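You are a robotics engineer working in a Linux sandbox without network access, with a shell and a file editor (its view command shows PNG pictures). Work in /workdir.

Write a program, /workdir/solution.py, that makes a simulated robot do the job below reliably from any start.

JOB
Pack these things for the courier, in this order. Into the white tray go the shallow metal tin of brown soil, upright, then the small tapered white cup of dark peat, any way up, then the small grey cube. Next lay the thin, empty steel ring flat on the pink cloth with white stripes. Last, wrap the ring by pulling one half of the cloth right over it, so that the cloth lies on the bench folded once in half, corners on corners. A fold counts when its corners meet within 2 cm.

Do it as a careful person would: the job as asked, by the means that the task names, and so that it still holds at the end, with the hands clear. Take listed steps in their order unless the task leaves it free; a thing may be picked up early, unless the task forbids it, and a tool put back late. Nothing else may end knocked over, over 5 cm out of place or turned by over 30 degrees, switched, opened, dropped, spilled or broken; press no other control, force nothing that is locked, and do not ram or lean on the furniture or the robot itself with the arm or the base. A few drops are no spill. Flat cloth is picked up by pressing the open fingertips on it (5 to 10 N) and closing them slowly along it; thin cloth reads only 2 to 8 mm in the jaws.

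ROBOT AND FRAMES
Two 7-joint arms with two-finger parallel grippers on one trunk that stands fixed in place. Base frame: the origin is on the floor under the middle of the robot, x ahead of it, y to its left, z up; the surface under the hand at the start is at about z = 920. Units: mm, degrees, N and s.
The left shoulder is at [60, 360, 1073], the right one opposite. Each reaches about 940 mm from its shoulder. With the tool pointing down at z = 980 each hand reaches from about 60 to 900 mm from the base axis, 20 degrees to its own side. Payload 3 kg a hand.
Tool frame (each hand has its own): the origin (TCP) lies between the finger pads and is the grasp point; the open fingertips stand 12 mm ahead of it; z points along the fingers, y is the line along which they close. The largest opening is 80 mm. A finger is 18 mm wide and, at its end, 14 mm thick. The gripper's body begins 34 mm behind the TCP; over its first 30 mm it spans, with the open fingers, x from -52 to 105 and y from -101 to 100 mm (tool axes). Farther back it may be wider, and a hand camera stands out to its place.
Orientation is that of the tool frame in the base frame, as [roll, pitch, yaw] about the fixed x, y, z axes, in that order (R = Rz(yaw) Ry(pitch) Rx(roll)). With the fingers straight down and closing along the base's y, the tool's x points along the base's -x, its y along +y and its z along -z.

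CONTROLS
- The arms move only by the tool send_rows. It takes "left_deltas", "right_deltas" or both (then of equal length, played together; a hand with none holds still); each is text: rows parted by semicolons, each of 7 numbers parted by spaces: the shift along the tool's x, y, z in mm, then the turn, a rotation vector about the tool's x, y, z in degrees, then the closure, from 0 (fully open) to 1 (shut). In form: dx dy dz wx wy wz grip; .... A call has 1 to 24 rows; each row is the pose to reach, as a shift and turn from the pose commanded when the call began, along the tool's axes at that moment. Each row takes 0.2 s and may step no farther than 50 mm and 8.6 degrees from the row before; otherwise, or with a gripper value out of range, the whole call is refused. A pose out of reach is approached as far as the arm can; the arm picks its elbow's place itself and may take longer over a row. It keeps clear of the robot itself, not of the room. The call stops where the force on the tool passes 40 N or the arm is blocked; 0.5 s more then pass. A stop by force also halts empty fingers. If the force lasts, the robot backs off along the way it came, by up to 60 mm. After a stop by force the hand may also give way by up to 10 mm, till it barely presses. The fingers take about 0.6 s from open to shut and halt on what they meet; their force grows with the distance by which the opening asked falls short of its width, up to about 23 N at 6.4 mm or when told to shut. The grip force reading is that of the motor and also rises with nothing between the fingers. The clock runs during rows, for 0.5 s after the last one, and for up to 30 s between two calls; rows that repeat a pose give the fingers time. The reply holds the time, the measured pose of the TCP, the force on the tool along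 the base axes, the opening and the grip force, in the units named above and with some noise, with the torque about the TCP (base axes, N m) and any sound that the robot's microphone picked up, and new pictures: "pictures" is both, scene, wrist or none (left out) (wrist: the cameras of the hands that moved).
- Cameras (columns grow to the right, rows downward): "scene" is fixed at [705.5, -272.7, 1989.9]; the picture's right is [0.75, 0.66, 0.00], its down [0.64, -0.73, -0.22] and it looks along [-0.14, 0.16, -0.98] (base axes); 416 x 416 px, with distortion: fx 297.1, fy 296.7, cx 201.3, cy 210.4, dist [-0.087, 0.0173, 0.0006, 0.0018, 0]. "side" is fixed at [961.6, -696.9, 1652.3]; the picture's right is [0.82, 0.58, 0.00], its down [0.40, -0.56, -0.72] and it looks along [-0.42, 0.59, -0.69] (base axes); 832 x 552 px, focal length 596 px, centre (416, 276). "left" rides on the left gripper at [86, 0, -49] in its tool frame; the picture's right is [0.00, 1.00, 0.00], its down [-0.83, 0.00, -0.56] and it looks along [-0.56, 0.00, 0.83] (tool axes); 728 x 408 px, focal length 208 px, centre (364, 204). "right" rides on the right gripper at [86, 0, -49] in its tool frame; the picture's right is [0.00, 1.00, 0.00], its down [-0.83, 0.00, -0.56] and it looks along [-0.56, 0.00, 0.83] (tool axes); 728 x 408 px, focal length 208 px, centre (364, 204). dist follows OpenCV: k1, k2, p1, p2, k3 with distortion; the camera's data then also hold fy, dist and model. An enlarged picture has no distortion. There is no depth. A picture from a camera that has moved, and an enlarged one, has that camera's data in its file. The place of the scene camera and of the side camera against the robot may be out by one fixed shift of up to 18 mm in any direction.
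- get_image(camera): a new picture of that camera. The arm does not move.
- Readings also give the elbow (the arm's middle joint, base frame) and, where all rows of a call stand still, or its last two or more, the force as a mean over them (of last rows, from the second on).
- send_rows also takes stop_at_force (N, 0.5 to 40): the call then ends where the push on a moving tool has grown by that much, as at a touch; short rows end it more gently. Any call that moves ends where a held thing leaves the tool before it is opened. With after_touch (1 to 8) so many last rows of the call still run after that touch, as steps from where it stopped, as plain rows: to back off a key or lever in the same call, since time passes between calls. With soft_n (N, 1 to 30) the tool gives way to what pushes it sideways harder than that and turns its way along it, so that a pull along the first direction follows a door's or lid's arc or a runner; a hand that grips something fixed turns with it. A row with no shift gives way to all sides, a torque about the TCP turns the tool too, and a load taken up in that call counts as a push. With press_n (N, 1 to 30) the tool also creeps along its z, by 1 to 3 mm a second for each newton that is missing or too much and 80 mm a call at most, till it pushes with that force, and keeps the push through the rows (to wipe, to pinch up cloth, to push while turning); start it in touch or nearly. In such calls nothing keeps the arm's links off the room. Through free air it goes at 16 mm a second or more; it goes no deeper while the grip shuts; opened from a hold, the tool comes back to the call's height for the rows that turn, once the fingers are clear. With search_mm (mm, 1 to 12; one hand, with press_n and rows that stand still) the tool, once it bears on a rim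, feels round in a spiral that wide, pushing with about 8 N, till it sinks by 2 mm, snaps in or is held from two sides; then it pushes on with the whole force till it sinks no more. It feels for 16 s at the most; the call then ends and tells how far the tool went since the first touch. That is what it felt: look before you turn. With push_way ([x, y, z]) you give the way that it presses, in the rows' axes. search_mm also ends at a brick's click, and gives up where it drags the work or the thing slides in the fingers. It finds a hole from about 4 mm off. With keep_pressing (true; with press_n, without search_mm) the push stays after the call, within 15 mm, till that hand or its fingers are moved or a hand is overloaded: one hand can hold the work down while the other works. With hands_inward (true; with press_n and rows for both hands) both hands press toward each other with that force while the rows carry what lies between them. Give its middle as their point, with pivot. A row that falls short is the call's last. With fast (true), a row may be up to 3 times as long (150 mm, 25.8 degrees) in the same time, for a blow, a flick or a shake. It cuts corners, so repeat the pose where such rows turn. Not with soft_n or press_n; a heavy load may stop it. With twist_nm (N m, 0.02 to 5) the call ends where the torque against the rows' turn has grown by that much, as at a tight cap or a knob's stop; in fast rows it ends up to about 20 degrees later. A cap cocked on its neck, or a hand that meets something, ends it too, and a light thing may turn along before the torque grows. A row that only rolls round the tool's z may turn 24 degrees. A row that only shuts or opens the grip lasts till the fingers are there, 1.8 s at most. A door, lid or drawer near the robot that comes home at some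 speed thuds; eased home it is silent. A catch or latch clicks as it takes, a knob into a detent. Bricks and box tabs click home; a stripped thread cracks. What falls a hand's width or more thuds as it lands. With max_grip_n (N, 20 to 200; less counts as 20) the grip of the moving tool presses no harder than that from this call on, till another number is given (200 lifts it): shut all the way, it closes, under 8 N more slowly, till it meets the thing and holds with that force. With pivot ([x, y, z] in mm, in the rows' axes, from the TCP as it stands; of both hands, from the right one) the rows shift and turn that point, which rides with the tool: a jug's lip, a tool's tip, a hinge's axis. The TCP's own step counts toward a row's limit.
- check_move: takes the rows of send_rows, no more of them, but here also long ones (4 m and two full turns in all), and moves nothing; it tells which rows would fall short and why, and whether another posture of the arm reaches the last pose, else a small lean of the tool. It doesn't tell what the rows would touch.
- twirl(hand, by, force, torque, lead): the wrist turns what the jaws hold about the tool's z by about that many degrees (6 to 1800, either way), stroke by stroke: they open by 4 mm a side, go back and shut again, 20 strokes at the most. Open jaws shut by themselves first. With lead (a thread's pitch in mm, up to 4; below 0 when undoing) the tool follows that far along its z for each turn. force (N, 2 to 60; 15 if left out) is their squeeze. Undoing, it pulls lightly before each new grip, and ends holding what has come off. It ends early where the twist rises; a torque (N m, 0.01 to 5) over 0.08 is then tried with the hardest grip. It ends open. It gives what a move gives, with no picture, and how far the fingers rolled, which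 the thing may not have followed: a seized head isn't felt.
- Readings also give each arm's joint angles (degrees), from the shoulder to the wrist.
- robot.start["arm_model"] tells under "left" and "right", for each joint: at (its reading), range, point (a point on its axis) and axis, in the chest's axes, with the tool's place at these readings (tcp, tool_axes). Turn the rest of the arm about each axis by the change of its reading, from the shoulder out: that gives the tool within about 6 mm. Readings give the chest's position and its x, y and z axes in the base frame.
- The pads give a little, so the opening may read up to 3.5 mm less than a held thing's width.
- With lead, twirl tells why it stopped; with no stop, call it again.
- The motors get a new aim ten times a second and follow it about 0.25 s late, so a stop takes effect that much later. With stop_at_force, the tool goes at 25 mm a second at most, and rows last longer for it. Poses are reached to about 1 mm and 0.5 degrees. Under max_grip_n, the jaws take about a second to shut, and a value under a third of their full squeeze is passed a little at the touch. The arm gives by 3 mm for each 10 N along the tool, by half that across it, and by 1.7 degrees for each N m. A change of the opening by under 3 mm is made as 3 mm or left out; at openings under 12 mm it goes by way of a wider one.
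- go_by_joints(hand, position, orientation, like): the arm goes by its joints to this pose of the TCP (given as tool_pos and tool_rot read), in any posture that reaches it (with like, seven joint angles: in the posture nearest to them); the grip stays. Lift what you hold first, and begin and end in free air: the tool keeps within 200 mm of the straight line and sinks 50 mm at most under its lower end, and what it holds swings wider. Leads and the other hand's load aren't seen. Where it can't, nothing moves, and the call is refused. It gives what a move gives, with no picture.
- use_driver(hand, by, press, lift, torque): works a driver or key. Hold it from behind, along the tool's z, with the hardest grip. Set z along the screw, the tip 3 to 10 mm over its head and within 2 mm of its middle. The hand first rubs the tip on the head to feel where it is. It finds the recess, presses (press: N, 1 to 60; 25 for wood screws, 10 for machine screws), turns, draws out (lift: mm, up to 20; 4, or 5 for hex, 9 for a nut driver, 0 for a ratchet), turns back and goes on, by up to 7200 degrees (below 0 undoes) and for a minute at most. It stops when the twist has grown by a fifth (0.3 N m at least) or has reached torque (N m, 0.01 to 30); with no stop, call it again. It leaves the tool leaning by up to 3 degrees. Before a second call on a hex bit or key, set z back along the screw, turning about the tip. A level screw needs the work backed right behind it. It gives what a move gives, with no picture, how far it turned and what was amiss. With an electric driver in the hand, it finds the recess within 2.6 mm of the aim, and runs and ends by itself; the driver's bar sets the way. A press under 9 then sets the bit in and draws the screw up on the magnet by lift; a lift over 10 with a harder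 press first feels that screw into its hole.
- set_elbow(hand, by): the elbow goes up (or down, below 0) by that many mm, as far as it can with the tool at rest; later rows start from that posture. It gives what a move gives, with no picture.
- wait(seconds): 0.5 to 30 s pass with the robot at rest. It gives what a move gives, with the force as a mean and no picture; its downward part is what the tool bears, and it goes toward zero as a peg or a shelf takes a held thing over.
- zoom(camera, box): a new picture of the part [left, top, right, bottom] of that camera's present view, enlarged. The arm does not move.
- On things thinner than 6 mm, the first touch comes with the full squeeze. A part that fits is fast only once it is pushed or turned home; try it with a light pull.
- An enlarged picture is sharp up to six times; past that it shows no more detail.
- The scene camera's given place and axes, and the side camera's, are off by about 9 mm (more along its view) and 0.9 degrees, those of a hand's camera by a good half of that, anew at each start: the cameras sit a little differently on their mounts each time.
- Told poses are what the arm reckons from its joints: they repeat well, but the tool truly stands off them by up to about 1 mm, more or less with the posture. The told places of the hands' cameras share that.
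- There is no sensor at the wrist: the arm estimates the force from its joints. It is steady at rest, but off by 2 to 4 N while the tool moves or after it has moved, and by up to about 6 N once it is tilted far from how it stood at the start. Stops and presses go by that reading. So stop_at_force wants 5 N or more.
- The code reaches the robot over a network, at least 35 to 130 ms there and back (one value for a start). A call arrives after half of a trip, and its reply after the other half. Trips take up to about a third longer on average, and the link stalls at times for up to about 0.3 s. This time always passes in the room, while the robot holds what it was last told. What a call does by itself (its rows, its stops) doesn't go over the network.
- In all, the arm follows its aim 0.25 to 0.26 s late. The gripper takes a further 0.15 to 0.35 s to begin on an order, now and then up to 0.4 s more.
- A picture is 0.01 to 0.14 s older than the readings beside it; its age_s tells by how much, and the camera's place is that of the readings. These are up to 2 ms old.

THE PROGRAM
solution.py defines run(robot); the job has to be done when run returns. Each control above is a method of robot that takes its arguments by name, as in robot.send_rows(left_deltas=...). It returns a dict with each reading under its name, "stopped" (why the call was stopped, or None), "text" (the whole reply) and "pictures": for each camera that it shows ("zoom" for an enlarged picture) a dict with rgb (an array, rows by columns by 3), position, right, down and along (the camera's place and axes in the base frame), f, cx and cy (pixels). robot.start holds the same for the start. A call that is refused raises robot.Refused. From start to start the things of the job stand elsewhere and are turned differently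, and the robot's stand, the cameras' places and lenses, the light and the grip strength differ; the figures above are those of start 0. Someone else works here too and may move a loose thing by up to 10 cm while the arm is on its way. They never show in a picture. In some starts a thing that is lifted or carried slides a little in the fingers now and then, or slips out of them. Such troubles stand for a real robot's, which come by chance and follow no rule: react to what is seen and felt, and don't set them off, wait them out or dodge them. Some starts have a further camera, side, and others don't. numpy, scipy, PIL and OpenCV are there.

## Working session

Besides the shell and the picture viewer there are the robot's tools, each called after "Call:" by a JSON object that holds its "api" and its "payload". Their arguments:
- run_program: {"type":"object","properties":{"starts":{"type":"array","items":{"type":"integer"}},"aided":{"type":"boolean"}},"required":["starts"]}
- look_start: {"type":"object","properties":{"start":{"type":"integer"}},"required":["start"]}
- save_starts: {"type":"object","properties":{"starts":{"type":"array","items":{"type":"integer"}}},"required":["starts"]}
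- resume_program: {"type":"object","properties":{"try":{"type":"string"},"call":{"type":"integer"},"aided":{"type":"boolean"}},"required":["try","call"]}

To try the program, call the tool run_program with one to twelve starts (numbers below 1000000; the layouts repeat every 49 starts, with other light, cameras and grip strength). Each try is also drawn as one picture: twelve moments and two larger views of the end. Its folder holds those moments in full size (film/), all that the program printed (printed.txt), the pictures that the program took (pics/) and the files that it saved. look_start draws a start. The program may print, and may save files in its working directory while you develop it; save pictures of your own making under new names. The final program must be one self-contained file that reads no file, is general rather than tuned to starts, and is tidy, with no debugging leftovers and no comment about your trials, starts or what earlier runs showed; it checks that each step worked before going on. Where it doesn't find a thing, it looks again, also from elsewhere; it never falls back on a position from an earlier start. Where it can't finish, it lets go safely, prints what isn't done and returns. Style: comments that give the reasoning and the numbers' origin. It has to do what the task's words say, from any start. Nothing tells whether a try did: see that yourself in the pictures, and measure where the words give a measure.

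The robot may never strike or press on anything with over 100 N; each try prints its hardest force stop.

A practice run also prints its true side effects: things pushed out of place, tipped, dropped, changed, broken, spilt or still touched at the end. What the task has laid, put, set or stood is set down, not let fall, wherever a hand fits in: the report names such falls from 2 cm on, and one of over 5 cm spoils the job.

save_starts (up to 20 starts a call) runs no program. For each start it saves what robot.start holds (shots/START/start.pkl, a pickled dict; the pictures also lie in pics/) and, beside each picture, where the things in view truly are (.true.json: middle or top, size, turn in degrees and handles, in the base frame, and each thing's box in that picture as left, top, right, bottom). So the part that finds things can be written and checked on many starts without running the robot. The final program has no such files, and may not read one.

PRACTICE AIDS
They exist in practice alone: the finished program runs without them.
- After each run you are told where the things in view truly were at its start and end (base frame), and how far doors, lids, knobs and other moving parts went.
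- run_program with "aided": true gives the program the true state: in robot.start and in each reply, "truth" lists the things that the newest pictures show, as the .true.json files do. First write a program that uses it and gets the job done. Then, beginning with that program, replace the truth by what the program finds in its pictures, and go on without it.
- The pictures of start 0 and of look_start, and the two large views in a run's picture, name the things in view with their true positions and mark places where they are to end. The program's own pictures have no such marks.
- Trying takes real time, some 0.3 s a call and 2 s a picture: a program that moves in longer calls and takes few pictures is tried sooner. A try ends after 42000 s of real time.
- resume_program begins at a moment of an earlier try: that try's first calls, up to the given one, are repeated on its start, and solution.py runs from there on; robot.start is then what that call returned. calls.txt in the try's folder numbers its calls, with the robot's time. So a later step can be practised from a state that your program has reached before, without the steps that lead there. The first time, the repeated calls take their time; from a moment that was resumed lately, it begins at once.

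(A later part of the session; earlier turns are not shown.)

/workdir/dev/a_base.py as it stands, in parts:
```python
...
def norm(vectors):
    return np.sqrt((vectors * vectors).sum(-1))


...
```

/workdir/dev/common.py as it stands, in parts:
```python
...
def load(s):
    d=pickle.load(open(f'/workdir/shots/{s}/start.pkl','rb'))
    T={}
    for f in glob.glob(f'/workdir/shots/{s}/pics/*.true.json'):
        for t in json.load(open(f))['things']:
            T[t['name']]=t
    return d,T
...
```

Call:
{"api": "run_program", "payload": {"starts": [490,491,493,494,495,497,499,501,502,505,506,509], "aided": true}}

```text
start 490: the program ran to its end; ended at 170 s after 119 calls; force stops 0; side effects: none; picture: runs/033_start490/film.png
truly, at the start (base frame, mm): wet soil tin middle [763.0, 356.0, 934.0], turned -86.0 degrees; sample tray middle [783.0, 69.0, 935.0], turned 133.0 degrees; peat crucible middle [462.0, 81.0, 940.0], turned 16.0 degrees; test mortar cube middle [701.0, 192.0, 945.0], turned 165.0 degrees; specimen ring middle [659.0, -436.0, 930.0], turned -85.0 degrees; dish cloth middle [523.0, -129.0, 921.0], its own corners [[525.0, 93.0, 921.0], [310.0, -119.0, 921.0], [519.0, -340.0, 921.0], [734.0, -127.0, 921.0]], 100% lying open; island right side top [636.0, -141.0, 920.0], turned -135.0 degrees; rubber stamp middle [820.0, -424.0, 959.0], turned -45.0 degrees
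truly, at the end (base frame, mm): wet soil tin middle [754.0, 61.0, 938.0], turned -51.0 degrees; sample tray middle [783.0, 69.0, 935.0], turned 133.0 degrees; peat crucible middle [796.0, 113.0, 944.0], turned 91.0 degrees; test mortar cube middle [826.0, 39.0, 949.0], turned 135.0 degrees; specimen ring middle [499.0, -150.0, 931.0], turned -81.0 degrees; dish cloth middle [476.0, -173.0, 925.0], its own corners [[318.0, -113.0, 933.0], [319.0, -110.0, 921.0], [527.0, -331.0, 921.0], [514.0, -324.0, 925.0]], 50% lying open; island right side top [636.0, -141.0, 920.0], turned -135.0 degrees; rubber bung middle [920.0, -15.0, 934.0], turned -135.0 degrees
ok Done: finding the things.
 Trying again: a move was cut short (stopped in row 6 (left hand): the held thing left the tool; the commanded pose is now the measured one).
 Done: the tin into the tray.
 Done: the cup into the tray.
 Done: the cube into the tray.
 Done: the ring onto the cloth.
 Done: the fold over the ring.
 Done: the last look at the tray.

start 491: the program ran to its end; ended at 160 s after 113 calls; force stops 0; side effects: none; picture: runs/033_start491/film.png
truly, at the start (base frame, mm): wet soil tin middle [386.0, 203.0, 934.0], turned 9.0 degrees; sample tray middle [569.0, 159.0, 935.0], turned 4.0 degrees; peat crucible middle [416.0, 130.0, 940.0], turned 168.0 degrees; test mortar cube middle [422.0, 290.0, 945.0], turned -90.0 degrees; specimen ring middle [817.0, 20.0, 930.0], turned -51.0 degrees; dish cloth middle [511.0, -121.0, 921.0], its own corners [[355.0, 37.0, 921.0], [353.0, -265.0, 921.0], [657.0, -274.0, 921.0], [659.0, 29.0, 921.0]], 100% lying open; island right side top [600.0, -50.0, 920.0], turned -90.0 degrees; rubber bung middle [725.0, 240.0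, 934.0], turned -90.0 degrees; rubber stamp middle [930.0, -120.0, 959.0], turned 0.0 degrees
truly, at the end (base frame, mm): wet soil tin middle [560.0, 124.0, 938.0], turned 10.0 degrees; sample tray middle [569.0, 159.0, 935.0], turned 4.0 degrees; peat crucible middle [543.0, 190.0, 944.0], turned 106.0 degrees; test mortar cube middle [617.0, 174.0, 949.0], turned -82.0 degrees; specimen ring middle [538.0, -121.0, 931.0], turned -52.0 degrees; dish cloth middle [570.0, -123.0, 925.0], its own corners [[651.0, 21.0, 925.0], [639.0, -264.0, 924.0], [644.0, -273.0, 921.0], [645.0, 30.0, 921.0]], 52% lying open; island right side top [600.0, -50.0, 920.0], turned -90.0 degrees; rubber bung middle [725.0, 240.0, 934.0], turned -90.0 degrees; red clay sample bag middle [870.0, 180.0, 929.0]
truly, parts that move: core cabinet left drawer slides from 0 (shut) to 360 (open) mm: 0 at the start, 0 to 0 on the way, 0 at the end; core cabinet right drawer slides from 0 (shut) to 360 (open) mm: 0 at the start, 0 to 0 on the way, 0 at the end
ok Done: finding the things.
 Done: the tin into the tray.
 Done: the cup into the tray.
 Done: the cube into the tray.
 Done: the ring onto the cloth.
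 Done: the fold over the ring.
 Done: the last look at the tray.

start 493: the program ran to its end; ended at 142 s after 103 calls; force stops 0; side effects: none; picture: runs/033_start493/film.png
truly, at the start (base frame, mm): wet soil tin middle [355.0, 73.0, 934.0], turned 78.0 degrees; sample tray middle [579.0, 181.0, 935.0], turned -177.0 degrees; peat crucible middle [333.0, 209.0, 940.0], turned 0.0 degrees; test mortar cube middle [488.0, 39.0, 945.0], turned -164.0 degrees; specimen ring middle [711.0, -220.0, 930.0], turned -103.0 degrees; dish cloth middle [511.0, -171.0, 921.0], its own corners [[355.0, -13.0, 921.0], [353.0, -315.0, 921.0], [657.0, -324.0, 921.0], [659.0, -21.0, 921.0]], 100% lying open; island right side top [600.0, -100.0, 920.0], turned -90.0 degrees; rubber bung middle [740.0, 190.0, 934.0], turned -90.0 degrees; red clay sample bag middle [870.0, 130.0, 929.0]; rubber stamp middle [930.0, -170.0, 959.0], turned 0.0 degrees
truly, at the end (base frame, mm): wet soil tin middle [566.0, 145.0, 938.0], turned 48.0 degrees; sample tray middle [579.0, 181.0, 935.0], turned -177.0 degrees; peat crucible middle [549.0, 212.0, 944.0], turned 0.0 degrees; test mortar cube middle [626.0, 197.0, 949.0], turned -88.0 degrees; specimen ring middle [539.0, -168.0, 931.0], turned -103.0 degrees; dish cloth middle [571.0, -171.0, 925.0], its own corners [[649.0, -25.0, 924.0], [642.0, -312.0, 924.0], [644.0, -323.0, 921.0], [645.0, -20.0, 921.0]], 52% lying open; island right side top [600.0, -100.0, 920.0], turned -90.0 degrees; rubber bung middle [740.0, 190.0, 934.0], turned -90.0 degrees; red clay sample bag middle [870.0, 130.0, 929.0]
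truly, parts that move: core cabinet left drawer slides from 0 (shut) to 360 (open) mm: 0 at the start, 0 to 0 on the way, 0 at the end; core cabinet right drawer slides from 0 (shut) to 360 (open) mm: 0 at the start, 0 to 0 on the way, 0 at the end
ok Done: finding the things.
 Done: the tin into the tray.
 Done: the cup into the tray.
 Done: the cube into the tray.
 Done: the ring onto the cloth.
 Done: the fold over the ring.
 Done: the last look at the tray.

start 494: the program ran to its end; ended at 160 s after 104 calls; force stops 0; side effects: none; picture: runs/033_start494/film.png
truly, at the start (base frame, mm): wet soil tin middle [771.0, 296.0, 934.0], turned -168.0 degrees; sample tray middle [779.0, 22.0, 935.0], turned -137.0 degrees; peat crucible middle [656.0, -61.0, 940.0], turned 126.0 degrees; test mortar cube middle [653.0, 192.0, 945.0], turned -163.0 degrees; specimen ring middle [618.0, -486.0, 930.0], turned 2.0 degrees; dish cloth middle [523.0, -199.0, 921.0], its own corners [[525.0, 23.0, 921.0], [310.0, -190.0, 921.0], [519.0, -410.0, 921.0], [734.0, -198.0, 921.0]], 100% lying open; island right side top [636.0, -212.0, 920.0], turned -135.0 degrees; rubber stamp middle [820.0, -495.0, 959.0], turned -45.0 degrees
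truly, at the end (base frame, mm): wet soil tin middle [751.0, 43.0, 938.0], turned -168.0 degrees; sample tray middle [779.0, 22.0, 935.0], turned -137.0 degrees; peat crucible middle [752.0, -25.0, 944.0], turned 156.0 degrees; test mortar cube middle [816.0, 29.0, 949.0], turned 2.0 degrees; specimen ring middle [499.0, -221.0, 931.0], turned 6.0 degrees; dish cloth middle [478.0, -244.0, 925.0], its own corners [[317.0, -190.0, 926.0], [319.0, -183.0, 921.0], [529.0, -402.0, 921.0], [523.0, -396.0, 926.0]], 51% lying open; island right side top [636.0, -212.0, 920.0], turned -135.0 degrees; rubber bung middle [936.0, -101.0, 934.0], turned -135.0 degrees
truly, parts that move: core cabinet right drawer slides from 0 (shut) to 360 (open) mm: 0 at the start, 0 to 0 on the way, 0 at the end
ok Done: finding the things.
 Done: the tin into the tray.
 Done: the cup into the tray.
 Done: the cube into the tray.
 Done: the ring onto the cloth.
 Done: the fold over the ring.
 Done: the last look at the tray.

start 495: the program ran to its end; ended at 150 s after 104 calls; force stops 0; side effects: none; picture: runs/033_start495/film.png
truly, at the start (base frame, mm): wet soil tin middle [435.0, 191.0, 934.0], turned 81.0 degrees; sample tray middle [605.0, 225.0, 935.0], turned -177.0 degrees; peat crucible middle [359.0, 47.0, 940.0], turned 7.0 degrees; test mortar cube middle [424.0, 267.0, 945.0], turned -11.0 degrees; specimen ring middle [767.0, 125.0, 930.0], turned -51.0 degrees; dish cloth middle [561.0, -121.0, 921.0], its own corners [[405.0, 37.0, 921.0], [403.0, -265.0, 921.0], [707.0, -274.0, 921.0], [709.0, 29.0, 921.0]], 100% lying open; island right side top [650.0, -50.0, 920.0], turned -90.0 degrees; rubber bung middle [783.0, 240.0, 934.0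], turned -90.0 degrees
truly, at the end (base frame, mm): wet soil tin middle [594.0, 191.0, 938.0], turned 98.0 degrees; sample tray middle [605.0, 225.0, 935.0], turned -177.0 degrees; peat crucible middle [575.0, 255.0, 944.0], turned -7.0 degrees; test mortar cube middle [650.0, 240.0, 949.0], turned -86.0 degrees; specimen ring middle [524.0, -116.0, 931.0], turned -56.0 degrees; dish cloth middle [491.0, -120.0, 925.0], its own corners [[418.0, 38.0, 921.0], [416.0, -265.0, 921.0], [413.0, -263.0, 928.0], [423.0, 31.0, 924.0]], 50% lying open; island right side top [650.0, -50.0, 920.0], turned -90.0 degrees; rubber bung middle [783.0, 240.0, 934.0], turned -90.0 degrees; red clay sample bag middle [920.0, 180.0, 929.0]
truly, parts that move: core cabinet left drawer slides from 0 (shut) to 360 (open) mm: 0 at the start, 0 to 0 on the way, 0 at the end; core cabinet right drawer slides from 0 (shut) to 360 (open) mm: 0 at the start, 0 to 0 on the way, 0 at the end
ok Done: finding the things.
 Done: the tin into the tray.
 Done: the cup into the tray.
 Done: the cube into the tray.
 Done: the ring onto the cloth.
 Done: the fold over the ring.
 Done: the last look at the tray.

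start 497: the program ran to its end; ended at 146 s after 104 calls; force stops 0; side effects: none; picture: runs/033_start497/film.png
truly, at the start (base frame, mm): wet soil tin middle [370.0, 146.0, 934.0], turned 5.0 degrees; sample tray middle [565.0, 207.0, 935.0], turned -84.0 degrees; peat crucible middle [322.0, 54.0, 940.0], turned 109.0 degrees; test mortar cube middle [415.0, 290.0, 945.0], turned -90.0 degrees; specimen ring middle [821.0, -251.0, 930.0], turned -172.0 degrees; dish cloth middle [511.0, -121.0, 921.0], its own corners [[355.0, 37.0, 921.0], [353.0, -265.0, 921.0], [657.0, -274.0, 921.0], [659.0, 29.0, 921.0]], 100% lying open; island right side top [600.0, -50.0, 920.0], turned -90.0 degrees; rubber bung middle [718.0, 240.0, 934.0], turned -90.0 degrees; red clay sample bag middle [870.0, 180.0, 929.0]
truly, at the end (base frame, mm): wet soil tin middle [533.0, 199.0, 938.0], turned -10.0 degrees; sample tray middle [565.0, 207.0, 935.0], turned -84.0 degrees; peat crucible middle [599.0, 184.0, 944.0], turned 154.0 degrees; test mortar cube middle [583.0, 252.0, 949.0], turned 61.0 degrees; specimen ring middle [541.0, -118.0, 931.0], turned -172.0 degrees; dish cloth middle [572.0, -121.0, 925.0], its own corners [[652.0, 26.0, 927.0], [644.0, -261.0, 924.0], [645.0, -272.0, 921.0], [646.0, 31.0, 921.0]], 51% lying open; island right side top [600.0, -50.0, 920.0], turned -90.0 degrees; rubber bung middle [718.0, 240.0, 934.0], turned -90.0 degrees; red clay sample bag middle [870.0, 180.0, 929.0]
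truly, parts that move: core cabinet left drawer slides from 0 (shut) to 360 (open) mm: 0 at the start, 0 to 0 on the way, 0 at the end; core cabinet right drawer slides from 0 (shut) to 360 (open) mm: 0 at the start, 0 to 0 on the way, 0 at the end
ok Done: finding the things.
 Done: the tin into the tray.
 Done: the cup into the tray.
 Done: the cube into the tray.
 Done: the ring onto the cloth.
 Done: the fold over the ring.
 Done: the last look at the tray.

start 499: the program ran to its end; ended at 162 s after 117 calls; force stops 0; side effects: none; picture: runs/033_start499/film.png
truly, at the start (base frame, mm): wet soil tin middle [386.0, 245.0, 934.0], turned 63.0 degrees; sample tray middle [632.0, 190.0, 935.0], turned 171.0 degrees; peat crucible middle [381.0, 94.0, 940.0], turned -166.0 degrees; test mortar cube middle [486.0, 290.0, 945.0], turned -90.0 degrees; specimen ring middle [873.0, -73.0, 930.0], turned 34.0 degrees; dish cloth middle [561.0, -121.0, 921.0], its own corners [[405.0, 38.0, 921.0], [403.0, -265.0, 921.0], [707.0, -273.0, 921.0], [709.0, 29.0, 921.0]], 100% lying open; island right side top [650.0, -50.0, 920.0], turned -90.0 degrees; rubber bung middle [789.0, 240.0, 934.0], turned -90.0 degrees
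truly, at the end (base frame, mm): wet soil tin middle [615.0, 160.0, 938.0], turned 109.0 degrees; sample tray middle [632.0, 190.0, 935.0], turned 171.0 degrees; peat crucible middle [612.0, 223.0, 944.0], turned 148.0 degrees; test mortar cube middle [682.0, 193.0, 949.0], turned 1.0 degrees; specimen ring middle [527.0, -125.0, 931.0], turned 35.0 degrees; dish cloth middle [494.0, -129.0, 925.0], its own corners [[411.0, 24.0, 921.0], [428.0, -279.0, 921.0], [423.0, -275.0, 928.0], [418.0, 16.0, 924.0]], 51% lying open; island right side top [650.0, -50.0, 920.0], turned -90.0 degrees; rubber bung middle [789.0, 240.0, 934.0], turned -90.0 degrees; red clay sample bag middle [920.0, 180.0, 929.0]
truly, parts that move: core cabinet left drawer slides from 0 (shut) to 360 (open) mm: 0 at the start, 0 to 0 on the way, 0 at the end; core cabinet right drawer slides from 0 (shut) to 360 (open) mm: 0 at the start, 0 to 0 on the way, 0 at the end
ok Done: finding the things.
 Done: the tin into the tray.
 Done: the cup into the tray.
 Done: the cube into the tray.
 Done: the ring onto the cloth.
 Trying again: a hand lost the cloth.
 Done: the fold over the ring.
 Done: the last look at the tray.

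start 501: the program ran to its end; ended at 168 s after 112 calls; force stops 0; side effects: none; picture: runs/033_start501/film.png
truly, at the start (base frame, mm): wet soil tin middle [756.0, 366.0, 934.0], turned 118.0 degrees; sample tray middle [817.0, 63.0, 935.0], turned 135.0 degrees; peat crucible middle [583.0, 92.0, 940.0], turned -159.0 degrees; test mortar cube middle [713.0, 268.0, 945.0], turned 0.0 degrees; specimen ring middle [836.0, -189.0, 930.0], turned -169.0 degrees; dish cloth middle [523.0, -129.0, 921.0], its own corners [[525.0, 94.0, 921.0], [310.0, -119.0, 921.0], [519.0, -339.0, 921.0], [734.0, -127.0, 921.0]], 100% lying open; island right side top [636.0, -141.0, 920.0], turned -135.0 degrees; rubber stamp middle [820.0, -424.0, 959.0], turned -45.0 degrees
truly, at the end (base frame, mm): wet soil tin middle [782.0, 46.0, 938.0], turned -137.0 degrees; sample tray middle [817.0, 63.0, 935.0], turned 135.0 degrees; peat crucible middle [823.0, 103.0, 944.0], turned 80.0 degrees; test mortar cube middle [846.0, 24.0, 949.0], turned -30.0 degrees; specimen ring middle [496.0, -147.0, 931.0], turned -170.0 degrees; dish cloth middle [475.0, -171.0, 925.0], its own corners [[319.0, -113.0, 928.0], [315.0, -107.0, 921.0], [518.0, -333.0, 921.0], [524.0, -319.0, 929.0]], 53% lying open; island right side top [636.0, -141.0, 920.0], turned -135.0 degrees; rubber bung middle [938.0, -33.0, 934.0], turned -135.0 degrees
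ok Done: finding the things.
 Done: the tin into the tray.
 Done: the cup into the tray.
 Done: the cube into the tray.
 Done: the ring onto the cloth.
 Done: the fold over the ring.
 Done: the last look at the tray.

start 502: the program ran to its end; ended at 163 s after 108 calls; force stops 0; side effects: none; picture: runs/033_start502/film.png
truly, at the start (base frame, mm): wet soil tin middle [581.0, 191.0, 934.0], turned 154.0 degrees; sample tray middle [760.0, 75.0, 935.0], turned 135.0 degrees; peat crucible middle [496.0, 105.0, 940.0], turned 100.0 degrees; test mortar cube middle [662.0, 325.0, 945.0], turned -38.0 degrees; specimen ring middle [545.0, -333.0, 930.0], turned -16.0 degrees; dish cloth middle [452.0, -129.0, 921.0], its own corners [[455.0, 94.0, 921.0], [239.0, -119.0, 921.0], [448.0, -339.0, 921.0], [664.0, -127.0, 921.0]], 100% lying open; island right side top [566.0, -141.0, 920.0], turned -135.0 degrees; rubber stamp middle [750.0, -424.0, 959.0], turned -45.0 degrees
truly, at the end (base frame, mm): wet soil tin middle [733.0, 55.0, 938.0], turned -160.0 degrees; sample tray middle [760.0, 75.0, 935.0], turned 135.0 degrees; peat crucible middle [763.0, 117.0, 944.0], turned 175.0 degrees; test mortar cube middle [803.0, 61.0, 949.0], turned -23.0 degrees; specimen ring middle [429.0, -148.0, 931.0], turned -17.0 degrees; dish cloth middle [410.0, -172.0, 925.0], its own corners [[251.0, -116.0, 927.0], [249.0, -112.0, 921.0], [459.0, -331.0, 921.0], [455.0, -321.0, 925.0]], 52% lying open; island right side top [566.0, -141.0, 920.0], turned -135.0 degrees; rubber bung middle [851.0, -16.0, 934.0], turned -135.0 degrees
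ok Done: finding the things.
 Done: the tin into the tray.
 Done: the cup into the tray.
 Done: the cube into the tray.
 Done: the ring onto the cloth.
 Done: the fold over the ring.
 Done: the last look at the tray.

start 505: the program ran to its end; ended at 148 s after 104 calls; force stops 0; side effects: none; picture: runs/033_start505/film.png
truly, at the start (base frame, mm): wet soil tin middle [387.0, 73.0, 934.0], turned 179.0 degrees; sample tray middle [526.0, 215.0, 935.0], turned -167.0 degrees; peat crucible middle [267.0, 135.0, 940.0], turned 37.0 degrees; test mortar cube middle [277.0, 252.0, 945.0], turned -63.0 degrees; specimen ring middle [724.0, -166.0, 930.0], turned -118.0 degrees; dish cloth middle [461.0, -121.0, 921.0], its own corners [[305.0, 38.0, 921.0], [303.0, -265.0, 921.0], [607.0, -273.0, 921.0], [609.0, 29.0, 921.0]], 100% lying open; island right side top [550.0, -50.0, 920.0], turned -90.0 degrees; rubber bung middle [676.0, 240.0, 934.0], turned -90.0 degrees
truly, at the end (base frame, mm): wet soil tin middle [530.0, 181.0, 938.0], turned 103.0 degrees; sample tray middle [526.0, 215.0, 935.0], turned -167.0 degrees; peat crucible middle [494.0, 239.0, 944.0], turned 22.0 degrees; test mortar cube middle [568.0, 248.0, 949.0], turned -168.0 degrees; specimen ring middle [492.0, -119.0, 931.0], turned -118.0 degrees; dish cloth middle [523.0, -121.0, 925.0], its own corners [[604.0, 24.0, 925.0], [594.0, -264.0, 924.0], [595.0, -272.0, 921.0], [596.0, 31.0, 921.0]], 51% lying open; island right side top [550.0, -50.0, 920.0], turned -90.0 degrees; rubber bung middle [676.0, 240.0, 934.0], turned -90.0 degrees; red clay sample bag middle [820.0, 180.0, 929.0]
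truly, parts that move: core cabinet left drawer slides from 0 (shut) to 360 (open) mm: 0 at the start, 0 to 0 on the way, 0 at the end; core cabinet right drawer slides from 0 (shut) to 360 (open) mm: 0 at the start, 0 to 0 on the way, 0 at the end
ok Done: finding the things.
 Done: the tin into the tray.
 Done: the cup into the tray.
 Done: the cube into the tray.
 Done: the ring onto the cloth.
 Done: the fold over the ring.
 Done: the last look at the tray.

start 506: the program ran to its end; ended at 152 s after 104 calls; force stops 0; side effects: none; picture: runs/033_start506/film.png
truly, at the start (base frame, mm): wet soil tin middle [704.0, 205.0, 934.0], turned 40.0 degrees; sample tray middle [715.0, 12.0, 935.0], turned -47.0 degrees; peat crucible middle [579.0, 120.0, 940.0], turned 12.0 degrees; test mortar cube middle [705.0, 374.0, 945.0], turned -64.0 degrees; specimen ring middle [677.0, -226.0, 930.0], turned -21.0 degrees; dish cloth middle [452.0, -129.0, 921.0], its own corners [[455.0, 94.0, 921.0], [239.0, -119.0, 921.0], [448.0, -339.0, 921.0], [664.0, -127.0, 921.0]], 100% lying open; island right side top [566.0, -141.0, 920.0], turned -135.0 degrees; rubber stamp middle [750.0, -424.0, 959.0], turned -45.0 degrees
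truly, at the end (base frame, mm): wet soil tin middle [686.0, -8.0, 938.0], turned 40.0 degrees; sample tray middle [715.0, 12.0, 935.0], turned -47.0 degrees; peat crucible middle [718.0, 51.0, 944.0], turned 85.0 degrees; test mortar cube middle [765.0, -9.0, 949.0], turned -31.0 degrees; specimen ring middle [429.0, -99.0, 931.0], turned -21.0 degrees; dish cloth middle [404.0, -77.0, 925.0], its own corners [[465.0, 85.0, 921.0], [247.0, -126.0, 921.0], [249.0, -123.0, 933.0], [462.0, 78.0, 924.0]], 51% lying open; island right side top [566.0, -141.0, 920.0], turned -135.0 degrees; rubber bung middle [872.0, -37.0, 934.0], turned -135.0 degrees
truly, parts that move: core cabinet left drawer slides from 0 (shut) to 360 (open) mm: 0 at the start, 0 to 0 on the way, 0 at the end; core cabinet right drawer slides from 0 (shut) to 360 (open) mm: 0 at the start, 0 to 0 on the way, 0 at the end
ok Done: finding the things.
 Done: the tin into the tray.
 Done: the cup into the tray.
 Done: the cube into the tray.
 Done: the ring onto the cloth.
 Done: the fold over the ring.
 Done: the last look at the tray.

start 509: the program ran to its end; ended at 154 s after 103 calls; force stops 0; side effects: none; picture: runs/033_start509/film.png
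truly, at the start (base frame, mm): wet soil tin middle [387.0, 118.0, 934.0], turned 15.0 degrees; sample tray middle [636.0, 105.0, 935.0], turned -168.0 degrees; peat crucible middle [471.0, 96.0, 940.0], turned 59.0 degrees; test mortar cube middle [488.0, 240.0, 945.0], turned -90.0 degrees; specimen ring middle [850.0, -138.0, 930.0], turned 71.0 degrees; dish cloth middle [561.0, -171.0, 921.0], its own corners [[405.0, -13.0, 921.0], [403.0, -315.0, 921.0], [707.0, -324.0, 921.0], [709.0, -21.0, 921.0]], 100% lying open; island right side top [650.0, -100.0, 920.0], turned -90.0 degrees; rubber bung middle [790.0, 190.0, 934.0], turned -90.0 degrees
truly, at the end (base frame, mm): wet soil tin middle [631.0, 69.0, 938.0], turned -46.0 degrees; sample tray middle [636.0, 105.0, 935.0], turned -168.0 degrees; peat crucible middle [604.0, 131.0, 944.0], turned 44.0 degrees; test mortar cube middle [680.0, 127.0, 949.0], turned -164.0 degrees; specimen ring middle [525.0, -170.0, 931.0], turned 71.0 degrees; dish cloth middle [491.0, -171.0, 925.0], its own corners [[417.0, -14.0, 921.0], [416.0, -317.0, 921.0], [414.0, -314.0, 931.0], [423.0, -20.0, 924.0]], 51% lying open; island right side top [650.0, -100.0, 920.0], turned -90.0 degrees; rubber bung middle [790.0, 190.0, 934.0], turned -90.0 degrees; red clay sample bag middle [920.0, 130.0, 929.0]
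truly, parts that move: core cabinet left drawer slides from 0 (shut) to 360 (open) mm: 0 at the start, 0 to 0 on the way, 0 at the end; core cabinet right drawer slides from 0 (shut) to 360 (open) mm: 0 at the start, 0 to 0 on the way, 0 at the end
ok Done: finding the things.
 Done: the tin into the tray.
 Done: the cup into the tray.
 Done: the cube into the tray.
 Done: the ring onto the cloth.
 Done: the fold over the ring.
 Done: the last look at the tray.
```

```bash
cd /workdir/dev; python rep.py 033 | grep -v "checks failed 0" | cut -c1-170; grep -n "^fold {" -B8 -A22 ../runs/033_start499/log.txt | grep -v "check every\|still there\|update" | cut -c1-260 | head -40
```

```text
== 490 (layout 0) done 7 calls 117 ['wall 1215.99 cpu 40.79']
    Trying again: a move was cut short (stopped in row 6 (left hand): the held thing left the tool; the commanded pose is now the measured one).
    insets {'left': (17.744718815532934), 'right': (16.46887733035124)}
      over 3.23 outline [ 0.2 -3.9]
      over 13.66 outline [0.  1.1]
    TRUE MISS [(([-1., -3., 12.]), (12.4)), (([13., -7., -4.]), (15.3))]
== 491 (layout 1) done 7 calls 111 ['wall 1112.75 cpu 41.40']
    insets {'left': (19.365125883630835), 'right': (18.34462068276838)}
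      over 2.73 outline [ 3.8 -7.2]
      over -8.77 outline [-0.1  0.2]
    TRUE MISS [(([ 6., -9.,  4.]), (11.5)), (([-5.,  9.,  3.]), (10.7))]
== 493 (layout 3) done 7 calls 101 ['wall 1084.46 cpu 29.51']
    insets {'left': (19.46834647708981), 'right': (19.19898798193605)}
      over 0.19 outline [ 1.2 -4.7]
      over -6.45 outline [-1.1  0.3]
    TRUE MISS [(([ 4., -5.,  3.]), (7.1)), (([-2., 11.,  3.]), (11.6))]
== 494 (layout 4) done 7 calls 102 ['wall 1179.52 cpu 30.62']
    insets {'left': (18.209100105945403), 'right': (17.56002109021826)}
      over 4.85 outline [-2.  -8.5]
      over 1.49 outline [ 0.4 -0.7]
    TRUE MISS [(([-2., -7.,  5.]), (8.8)), (([ 6., -6., -5.]), (9.8))]
== 495 (layout 5) done 7 calls 102 ['wall 1082.81 cpu 34.42']
    insets {'left': (15.947801258175328), 'right': (16.940704662692205)}
      over -6.75 outline [ 1.1 -3.2]
      over 0.92 outline [-2.7  3. ]
    TRUE MISS [(([-5.,  7., -3.]), (9.1)), (([ 3., -2., -7.]), (7.9))]
== 497 (layout 7) done 7 calls 102 ['wall 1016.00 cpu 31.44']
    insets {'left': (17.315194980576226), 'right': (17.161018633847625)}
      over 2.93 outline [ 5.9 -7.3]
      over -6.97 outline [-0.9 -0.6]
    TRUE MISS [(([ 6., -5.,  6.]), (9.8)), (([-1., 11.,  3.]), (11.4))]
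== 499 (layout 9) done 7 calls 115 ['wall 1226.14 cpu 30.54']
    insets {'left': (15.17107478237963), 'right': (16.163039201342283)}
    widths [0.0, 2.2]
    widths [0.0, 2.2]
    widths [0.0, 2.2]
    Trying again: a hand lost the cloth.
    cloth found [ 408.6   26.8  417.5 -272.   712.9 -270.4  705.5   23.9]
    insets {'left': (17.227244145398117), 'right': (14.763142983992367)}
      over -10.01 outline [-0.9 -5.2]
      over 0.08 outline [-3.6  2.1]
    TRUE MISS [(([-7.,  8., -3.]), (11.0)), (([ 5., -4., -7.]), (9.5))]
== 501 (layout 11) done 7 calls 110 ['wall 1202.75 cpu 39.46']
    insets {'left': (18.275154713329407), 'right': (15.659548951787496)}
      over 1.20 outline [0.1 0.7]
      over -14.63 outline [0.4 0.3]
    TRUE MISS [(([ 4., -6.,  7.]), (10.0)), (([ -6., -14.,  -8.]), (17.2))]
== 502 (layout 12) done 7 calls 106 ['wall 1188.19 cpu 36.18']
    insets {'left': (18.388173039632292), 'right': (17.740194774003534)}
      over 4.48 outline [ 0.9 -2. ]
      over -2.74 outline [ 0.1 -0.6]
    TRUE MISS [(([ 2., -4.,  6.]), (7.5)), (([  4., -10.,  -4.]), (11.5))]
== 505 (layout 15) done 7 calls 102 ['wall 1047.19 cpu 32.79']
    insets {'left': (17.38847235438595), 'right': (17.17684625699611)}
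      over 2.38 outline [ 6.9 -7.2]
      over -5.73 outline [-0.9  1.6]
    TRUE MISS [(([ 8., -7.,  4.]), (11.4)), (([-1.,  8.,  3.]), (8.6))]
== 506 (layout 16) done 7 calls 102 ['wall 1127.49 cpu 34.61']
    insets {'left': (14.407728107280045), 'right': (15.935028195035361)}
      over -3.24 outline [-1.4 -1.3]
      over 2.68 outline [0.2 3.7]
    TRUE MISS [(([ 3.,  7., -3.]), (8.2)), (([ -2.,  -3., -12.]), (12.5))]
== 509 (layout 19) done 7 calls 101 ['wall 1143.75 cpu 33.33']
    insets {'left': (17.26527811095182), 'right': (18.115932324185287)}
      over -1.68 outline [-0.9 -4.2]
      over 0.51 outline [-1.2  2.5]
    TRUE MISS [(([-6.,  6., -3.]), (9.0)), (([  2.,  -3., -10.]), (10.6))]
129-    #76 t112.0 rows 5 r [ 514.9 -118.7  994.5] F[ 0.  2. -2.] w74.0 g0 
131-Done: the ring onto the cloth.
133-    #80 t116.3 rows 17 l [ 691.9   -1.7 1010.3] F[-0.  1.  2.] w27.5 g0 r [ 689.5 -243.5 1009.4] F[-1.  0. -0.] w28.0 g0 
135-  cloth shift [ 556.1 -119. ] 0.93 [0. 0.] [4 0]
136-insets {'left': np.float64(15.17107478237963), 'right': np.float64(16.163039201342283)}
137:fold {'left': (array([693.6,  -1.8, 934. , -91.1,   0. ,  28. ]), array([441.2,   3.1, 947. , -91.1,   0. ,  28. ])), 'right': (array([ 690.5, -243.8,  934. ,   88.9,    0. ,   28. ]), array([ 435.1, -239. ,  947. ,   88.9,    0. ,   28. ]))}
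138-    #84 t118.0 rows 4 l [694.2  -2.3 938.5] F[ 0.  0. -1.] w27.5 g0 r [ 689.8 -243.5  938.6] F[-2. -1.  2.] w28.0 g0 
139-    #85 t119.6 rows 5 l [694.2  -2.4 934.5] F[-2. -0.  6.] w27.5 g0 r [ 689.6 -244.2  933.9] F[-1. -1.  4.] w28.0 g0 
140-    #86 t124.5 rows 9 l [694.6  -2.2 934.5] F[ 0. -1.  7.] w0.0 g16 r [ 690.6 -243.5  933.8] F[-4. -0.  9.] w2.2 g20 
141-      TRUTH specimen ring [ 520. -121.  931.] yaw 34.0 tilt 0
142-      TRUTH dish cloth [ 406.   29.  921.  418. -274.  921.  702. -271.  921.  701.   29.  921.]
143-widths [0.0, 2.2]
144-widths [0.0, 2.2]
145-widths [0.0, 2.2]
146-    #87 t128.3 rows 9 l [693.8  -2.2 996.4] F[ 1. -0. -1.] w29.8 g0 r [ 690.3 -244.2  995.3] F[-2.  1. -0.] w29.8 g0 
147-      TRUTH dish cloth [ 406.   30.  921.  416. -273.  921.  715. -270.  921.  705.   27.  921.]
148-Trying again: a hand lost the cloth.
149-    #88 t130.8 rows 10 l [ 523.    72.2 1260.9] F[-2.  1. -0.] w80.0 g0 
150-    #89 t133.4 rows 10 r [ 556.9 -289.6 1261. ] F[-2. -0. -0.] w80.0 g0 
151-cloth found [ 408.6   26.8  417.5 -272.   712.9 -270.4  705.5   23.9]
153-    #94 t136.8 rows 10 l [ 690.    -5.9 1010.6] F[0. 0. 1.] w28.0 g0 r [ 694.1 -240.8 1008. ] F[1. 1. 1.] w28.0 g0 
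155-  cloth shift [ 561.1 -122.9] 0.91 [0.3 0.4] [3 1]
156-insets {'left': np.float64(17.227244145398117), 'right': np.float64(14.763142983992367)}
157:fold {'left': (array([688.7,  -6.3, 934. , -89.3,   0. ,  28. ]), array([448.7,  -9.3, 947. , -89.3,   0. ,  28. ])), 'right': (array([ 697.8, -240.6,  934. ,   90.7,    0. ,   28. ]), array([ 445.4, -243.8,  947. ,   90.7,    0. ,   28. ]))}
158-    #98 t138.5 rows 4 l [689.   -6.6 938. ] F[ 0. -0.  1.] w28.0 g0 r [ 698.  -240.4  938.1] F[-0. -0. -0.] w28.0 g0 
159-    #99 t140.1 rows 5 l [688.7  -7.2 934.5] F[1. 1. 6.] w28.0 g0 r [ 698.5 -240.2  933.8] F[-3. -0.  7.] w28.0 g0 
160-    #100 t144.6 rows 9 l [689.4  -7.2 934.7] F[-0.  0.  2.] w3.0 g1 r [ 699.  -240.   933.8] F[-1.  1.  2.] w3.0 g1 stopped in row 7 (right hand): the held thing left the tool; the comma
161-      TRUTH specimen ring [ 527. -125.  931.] yaw 36.0 tilt 0
162-      TRUTH dish cloth [ 411.   24.  921.  428. -278.  921.  711. -269.  921.  701.   25.  921.]
163-widths [3.0, 3.0]
164-    #101 t147.0 rows 9 l [ 569.3   -7.6 1044.9] F[-1.  1. -0.] w2.0 g19 r [ 571.9 -242.4 1044.6] F[2. 1. 0.] w2.2 g20 
165-      TRUTH dish cloth [ 410.   24.  921.  428. -278.  921.  581. -273. 1028.  577.   25. 1025.]
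166-widths [2.0, 2.2]
167-  cloth shift [408.6  26.8] 0.92 [ 6.1 -4.8] [4 2]
168-  cloth shift [ 417.5 -272. ] 0.94 [11.  -4.6] [4 1]
169-    #105 t149.6 rows 9 l [453.5 -14.4 947.3] F[ 0. -0.  0.] w2.0 g20 r [ 456.7 -248.1  947.1] F[-1.  0.  2.] w2.2 g20 
170-      TRUTH dish cloth [ 411.   24.  921.  428. -279.  921.  462. -279.  927.  461.   18.  927.]
171-widths [2.0, 2.2]
172-    #106 t151.6 rows 5 l [453.7 -14.3 947.3] F[1. 0. 1.] w40.2 g0 r [ 457.  -248.2  947.2] F[-1.  0.  2.] w40.2 g0 
173-      TRUTH dish cloth [ 411.   24.  921.  428. -279.  921.  442. -276.  941.  434.   16.  942.]
```

```bash
cd /workdir/dev; cat > t_stat.py <<'E'
import glob,pickle,numpy as np,sys,re
rows=[]
for f in sorted(sum([glob.glob('/workdir/data/runs/%s_*.pkl'%r) for r in sys.argv[1:]],[])):
    C=pickle.load(open(f,'rb')); K=[np.array(t['own_corners']) for c in C for t in c[2].get('truth',[]) if 'own_corners' in t]
    if not K: continue
    A,B=K[0],K[-1]
    P=min([[(0,1),(2,3)],[(0,2),(1,3)],[(0,3),(1,2)]],key=lambda p:sum(np.linalg.norm(B[a]-B[b]) for a,b in p))
    if np.linalg.norm(B[P[0][0]]-B[P[0][1]])>100: continue
    P=[(a,b) if B[a,2]>B[b,2] else (b,a) for a,b in P]   # top, bottom
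    P.sort(key=lambda p:-B[p[1],1])
    e=B[P[0][1],:2]-B[P[1][1],:2]; e/=np.linalg.norm(e)
    mid=[np.array(t['centre']) for c in C for t in c[2].get('truth',[]) if 'own_corners' in t][-1]
    w=np.array([e[1],-e[0]]); w*=np.sign(w@(B[P[0][1],:2]-mid[:2]))
    o=[]
    for (a,b),s in zip(P,(1,-1)):
        d=B[a]-B[b]; o+=[d[:2]@w,-s*d[:2]@e,d[2],np.linalg.norm(d)]
    ring=[np.array(t['centre']) for c in C for t in c[2].get('truth',[]) if t['name']=='specimen ring'][-1]
    q=ring[:2]-(B[P[0][1],:2]+B[P[1][1],:2])/2
    rows.append((round(np.degrees(np.arctan2(w[1],w[0]))/45)*45%360,f[-11:-4],o,-q@w,q@e))
rows.sort(key=lambda r:r[0])
for r in rows: print(r[0],r[1],'L along %4.0f in %3.0f z %3.0f = %4.1f | R along %4.0f in %3.0f z %3.0f = %4.1f'%tuple(r[2]),'ring %.0f %.0f'%r[3:])
for k in sorted({r[0] for r in rows}):
    M=np.array([r[2] for r in rows if r[0]==k]); print(k,len(M),M.mean(0).round(1),M.std(0).round(1))
E
python t_stat.py 025 029 033
```

```text
0 /025_17 L along    6 in   8 z   2 = 10.2 | R along   -2 in   8 z   3 =  8.8 ring 105 3
0 /025_25 L along    7 in   5 z   3 =  9.1 | R along   -2 in   8 z   2 =  8.5 ring 104 1
0 033_491 L along    6 in   9 z   4 = 11.5 | R along   -5 in   9 z   3 = 10.7 ring 107 0
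0 033_493 L along    4 in   5 z   3 =  7.1 | R along   -2 in  11 z   3 = 11.6 ring 106 3
0 033_497 L along    6 in   5 z   6 =  9.8 | R along   -1 in  11 z   3 = 11.4 ring 105 2
0 033_505 L along    8 in   7 z   4 = 11.4 | R along   -1 in   8 z   3 =  8.6 ring 104 1
135 033_506 L along   -3 in   7 z   3 =  8.2 | R along    1 in   4 z  12 = 12.5 ring 107 -2
180 /025_10 L along   -4 in   8 z   3 =  9.4 | R along    0 in   2 z  11 = 11.2 ring 108 -1
180 /025_14 L along   -7 in   5 z   3 =  9.1 | R along    5 in   7 z  12 = 14.8 ring 106 -1
180 /025_20 L along   -3 in   8 z   3 =  9.1 | R along    2 in   1 z   8 =  8.3 ring 107 -3
180 /025_29 L along   -3 in   9 z   3 =  9.9 | R along    1 in   2 z   9 =  9.3 ring 108 -2
180 /025_31 L along   -5 in   6 z   3 =  8.4 | R along    6 in   6 z   7 = 11.0 ring 106 -3
180 /025_33 L along   -7 in   4 z   3 =  8.6 | R along    7 in   7 z   8 = 12.7 ring 106 -3
180 /025_36 L along   -6 in   7 z   3 =  9.7 | R along    2 in   2 z   9 =  9.4 ring 108 -4
180 /025_37 L along   -5 in   6 z   3 =  8.4 | R along    5 in   4 z   8 = 10.2 ring 107 -2
180 s/025_8 L along   -9 in   7 z   6 = 12.9 | R along    0 in   5 z   7 =  8.6 ring 108 -3
180 /029_26 L along   -7 in   8 z   3 = 11.0 | R along   -4 in   2 z   9 = 10.0 ring 110 -1
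180 033_495 L along   -5 in   7 z   3 =  9.1 | R along    3 in   2 z   7 =  7.9 ring 107 -2
180 033_499 L along   -7 in   8 z   3 = 11.0 | R along    5 in   4 z   7 =  9.5 ring 107 -4
180 033_509 L along   -6 in   6 z   3 =  9.0 | R along    2 in   3 z  10 = 10.6 ring 109 -4
225 033_490 L along    3 in   1 z  12 = 12.4 | R along    5 in  14 z   4 = 15.3 ring 104 -1
225 033_494 L along    6 in   4 z   5 =  8.8 | R along    0 in   8 z   5 =  9.8 ring 104 -0
225 033_501 L along    1 in   7 z   7 = 10.0 | R along  -14 in   6 z   8 = 17.2 ring 108 1
225 033_502 L along    1 in   4 z   6 =  7.5 | R along   -4 in  10 z   4 = 11.5 ring 105 1
0 6 [ 6.2  6.5  3.7  9.9 -2.2  9.2  2.8  9.9] [1.2 1.6 1.2 1.5 1.3 1.3 0.4 1.3]
135 1 [-2.9  7.   3.   8.2  0.8  3.5 12.  12.5] [0. 0. 0. 0. 0. 0. 0. 0.]
180 13 [-5.7  6.8  3.2  9.7  2.6  3.6  8.6 10.3] [1.7 1.4 0.8 1.2 2.9 2.  1.5 1.8]
225 4 [ 2.9  4.1  7.5  9.7 -3.3  9.7  5.2 13.5] [2.1 2.  2.7 1.8 6.8 2.8 1.6 2.9]
```

```bash
cd /workdir/dev; for s in 501 490 494; do grep -n "^insets" -A24 ../runs/033_start$s/log.txt | grep -v "check every\|still there\|update\|specimen" | cut -c1-240 ; echo; done
```

```text
158:insets {'left': np.float64(18.275154713329407), 'right': np.float64(15.659548951787496)}
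159-fold {'left': (array([532.8,  56. , 934. , -46.2,   0. ,  28. ]), array([ 354.5, -115. ,  947. ,  -46.2,    0. ,   28. ])), 'right': (array([ 701. , -119.2,  934. ,  133.8,    0. ,   28. ]), array([ 522.5, -290.4,  947. ,  133.8,    0. 
160-    #93 t142.0 rows 4 l [532.4  56.3 938.1] F[-2. -2.  1.] w28.3 g0 r [ 701.5 -118.9  938. ] F[ 1. -1.  1.] w27.8 g0 
161-    #94 t143.6 rows 5 l [532.7  56.3 933.7] F[-3.  2.  8.] w28.3 g0 r [ 701.5 -118.6  934. ] F[ 0. -2.  7.] w27.8 g0 
162-    #95 t149.3 rows 9 l [532.5  55.4 933.4] F[-1. -0.  8.] w2.1 g38 r [ 701.1 -118.2  933.8] F[ 0. -1.  6.] w2.1 g38 
164-      TRUTH dish cloth [ 519.   85.  921.  316. -106.  921.  518. -333.  921.  717. -129.  935.]
165-widths [2.1, 2.1]
166-    #96 t152.4 rows 9 l [ 443.8  -29.5 1042.1] F[ 1. -0. -2.] w2.1 g38 r [ 612.1 -205.8 1041.7] F[ 1. -1. -0.] w2.1 g38 
167-      TRUTH dish cloth [ 430.    0. 1024.  315. -107.  921.  517. -334.  921.  629. -216. 1042.]
168-widths [2.1, 2.1]
169-  cloth shift [ 310.8 -118.7] 0.94 [6.5 9.5] [3 3]
170-  cloth shift [ 518.7 -338.3] 0.96 [-0.9  7.1] [2 2]
171-    #100 t155.0 rows 9 l [ 360.  -105.3  946.7] F[-1. -0. -1.] w2.1 g38 r [ 522.  -283.3  948. ] F[-0.  0.  1.] w2.1 g38 
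172-      TRUTH dish cloth [ 346.  -76.  928.  315. -107.  921.  518. -333.  921.  538. -294.  949.]
173-widths [2.1, 2.1]
174-    #101 t157.7 rows 5 l [ 360.2 -105.9  946.8] F[ 0. -1. -1.] w40.0 g0 r [ 521.9 -284.4  946.8] F[ 2. -0.  5.] w40.3 g0 
175-      TRUTH dish cloth [ 334.  -94.  940.  315. -107.  921.  518. -333.  921.  525. -314.  931.]
176-    #102 t159.7 rows 7 l [ 326.5 -137.7  940.2] F[-0. -1. -0.] w40.0 g0 r [ 487.6 -315.7  940.1] F[ 2. -2.  1.] w40.3 g0 
177-      TRUTH dish cloth [ 319. -114.  924.  315. -107.  921.  518. -333.  921.  523. -317.  929.]
178-    #103 t161.1 rows 4 l [ 326.3 -138.3  934.4] F[-2.  0.  8.] w40.0 g0 r [ 488.3 -315.6  934.4] F[-1. -1.  7.] w40.0 g0 
179-      TRUTH dish cloth [ 319. -114.  923.  315. -108.  921.  518. -333.  921.  522. -319.  924.]
180-    #104 t162.6 rows 5 l [ 325.9 -136.9  996.8] F[-1.  1. -2.] w40.0 g0 r [ 487.6 -315.6  998.3] F[ 0. -1. -0.] w40.3 g0 
181-      TRUTH dish cloth [ 319. -113.  928.  315. -107.  921.  518. -333.  921.  524. -319.  929.]
182-    #105 t164.0 rows 4 l [ 389.6  -82.4 1079.6] F[-1.  0.  0.] w40.0 g0 r [ 547.5 -260.8 1080.3] F[ 1. -2. -0.] w40.3 g0 

157:insets {'left': np.float64(17.744718815532934), 'right': np.float64(16.46887733035124)}
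158-fold {'left': (array([533.8,  55.7, 934. , -46.2,   0. ,  28. ]), array([ 354.7, -115.9,  947. ,  -46.2,    0. ,   28. ])), 'right': (array([ 700.4, -119.6,  934. ,  133.8,    0. ,   28. ]), array([ 522.6, -289.9,  947. ,  133.8,    0. 
159-    #100 t144.4 rows 4 l [534.4  55.1 937.9] F[-2. -1. -1.] w28.4 g0 r [ 700.4 -120.2  937.8] F[ 1.  0. -1.] w28.0 g0 
160-    #101 t145.9 rows 5 l [534.7  55.4 933.9] F[-2. -1.  8.] w28.4 g0 r [ 700.9 -119.7  933.5] F[-2. -0.  7.] w28.0 g1 
161-    #102 t153.5 rows 9 l [534.5  55.  933.9] F[-2. -2.  7.] w2.0 g35 r [ 700.5 -120.1  933.6] F[-0.  0.  7.] w4.4 g6 
163-      TRUTH dish cloth [ 514.   82.  921.  319. -109.  921.  527. -331.  921.  722. -122.  929.]
164-widths [2.0, 4.4]
165-    #103 t155.8 rows 9 l [ 443.8  -29.3 1040.2] F[ 0.  0. -1.] w2.0 g35 r [ 611.4 -204.5 1040.8] F[1. 0. 0.] w1.8 g44 
166-      TRUTH dish cloth [ 424.   -3. 1023.  318. -110.  921.  527. -331.  921.  638. -206. 1026.]
167-widths [2.0, 1.8]
168-  cloth shift [ 310.9 -118.5] 0.94 [10.   7.3] [2 3]
169-  cloth shift [ 518.8 -339.2] 0.97 [ 7. 10.] [2 2]
170-    #107 t158.3 rows 9 l [ 364.  -109.   946.7] F[-1. -0.  2.] w2.0 g35 r [ 529.2 -280.2  948.7] F[ 1. -0. -0.] w1.8 g44 
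171-      TRUTH dish cloth [ 343.  -82.  930.  318. -110.  921.  527. -331.  921.  556. -283.  934.]
172-widths [2.0, 1.8]
173-    #108 t160.3 rows 5 l [ 364.7 -109.1  947.8] F[-1.  0.  1.] w40.0 g0 r [ 529.5 -280.   946. ] F[ 1. -0. -1.] w39.8 g0 
174-      TRUTH dish cloth [ 337.  -91.  935.  319. -110.  921.  527. -331.  921.  521. -313.  938.]
175-    #109 t162.2 rows 7 l [ 330.  -141.2  939.6] F[ 0.  0. -1.] w40.0 g0 r [ 495.3 -312.5  939.9] F[ 1.  0. -2.] w39.8 g0 
176-      TRUTH dish cloth [ 318. -115.  931.  319. -110.  921.  527. -331.  921.  514. -323.  923.]
177-    #110 t163.6 rows 4 l [ 330.4 -141.6  934.7] F[-2.  2.  8.] w40.0 g0 r [ 495.7 -312.3  934. ] F[ 0. -1.  8.] w39.6 g0 
178-    #111 t165.1 rows 5 l [ 329.9 -141.1  996.5] F[-0.  1. -1.] w40.0 g0 r [ 495.4 -312.8  995.8] F[ 0.  0. -2.] w39.8 g0 
179-    #112 t166.6 rows 4 l [ 392.4  -84.1 1080.3] F[-2.  2. -2.] w40.0 g0 r [ 555.8 -259.7 1079.8] F[ 0. -1. -2.] w39.8 g0 
180-  over 3.23 outline [ 0.2 -3.9]
181-  over 13.66 outline [0.  1.1]

137:insets {'left': np.float64(18.209100105945403), 'right': np.float64(17.56002109021826)}
138-fold {'left': (array([531.3, -15.4, 934. , -46.2,   0. ,  28. ]), array([ 353.9, -185.7,  947. ,  -46.2,    0. ,   28. ])), 'right': (array([ 698.3, -190.7,  934. ,  133.8,    0. ,   28. ]), array([ 522.2, -359.8,  947. ,  133.8,    0. 
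139-    #85 t130.3 rows 4 l [531.1 -15.6 938. ] F[ 1. -0.  0.] w28.4 g0 r [ 698.5 -190.8  938.2] F[ 2. -0.  2.] w27.8 g0 
140-    #86 t131.9 rows 5 l [531.4 -15.7 933.6] F[1. 1. 6.] w28.4 g0 r [ 699.  -190.7  932.7] F[-1. -1.  8.] w27.8 g0 
141-    #87 t141.1 rows 9 l [531.4 -16.2 933.6] F[ 2. -1.  7.] w2.2 g30 r [ 699.  -190.7  932.8] F[ 2. -1.  7.] w1.9 g30 
143-      TRUTH dish cloth [ 518.   14.  921.  319. -182.  921.  529. -401.  921.  723. -194.  929.]
144-widths [2.2, 1.9]
145-    #88 t143.5 rows 9 l [ 443.3  -99.4 1043.6] F[2. 0. 1.] w2.2 g30 r [ 609.5 -274.1 1042.1] F[ 3.  1. -0.] w1.9 g30 
146-      TRUTH dish cloth [ 428.  -70. 1024.  319. -183.  921.  529. -402.  921.  638. -280. 1030.]
147-widths [2.2, 1.9]
148-  cloth shift [ 309.7 -189.4] 0.95 [10.1  6.1] [2 2]
149-  cloth shift [ 517.  -408.3] 0.96 [10.8  8.1] [3 2]
150-    #92 t146.3 rows 9 l [ 363.1 -179.7  946. ] F[ 1. -1.  0.] w2.2 g30 r [ 532.6 -351.9  947.3] F[ 4.  0. -0.] w1.9 g30 
152-      TRUTH dish cloth [ 348. -150.  927.  319. -183.  921.  529. -402.  921.  561. -359.  936.]
153-widths [2.2, 1.9]
154-    #93 t149.5 rows 5 l [ 363.4 -179.6  947.2] F[ 1. -1.  0.] w40.2 g0 r [ 532.9 -351.9  947.3] F[ 4.  0. -1.] w40.0 g0 
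155-      TRUTH dish cloth [ 335. -169.  939.  319. -183.  921.  529. -402.  921.  533. -384.  940.]
156-    #94 t151.5 rows 7 l [ 328.8 -212.5  940.1] F[ 1. -1.  0.] w40.2 g0 r [ 499.1 -384.4  939.7] F[2. 0. 0.] w40.0 g0 
157-      TRUTH dish cloth [ 318. -190.  927.  319. -183.  921.  529. -402.  921.  522. -396.  925.]
158-    #95 t152.9 rows 4 l [ 329.4 -212.6  934.3] F[-0.  1.  8.] w40.2 g0 r [ 499.4 -384.4  933.7] F[3. 0. 8.] w40.0 g0 
159-    #96 t154.5 rows 5 l [ 328.9 -211.8  996.7] F[ 1. -1.  1.] w40.2 g0 r [ 498.4 -383.9  997.2] F[ 3.  1. -1.] w40.0 g0 
160-    #97 t156.0 rows 4 l [ 391.5 -156.6 1079.3] F[ 1. -1. -0.] w40.2 g0 r [ 557.5 -329.8 1079.3] F[2. 1. 1.] w40.0 g0 
161-  over 4.85 outline [-2.  -8.5]
```

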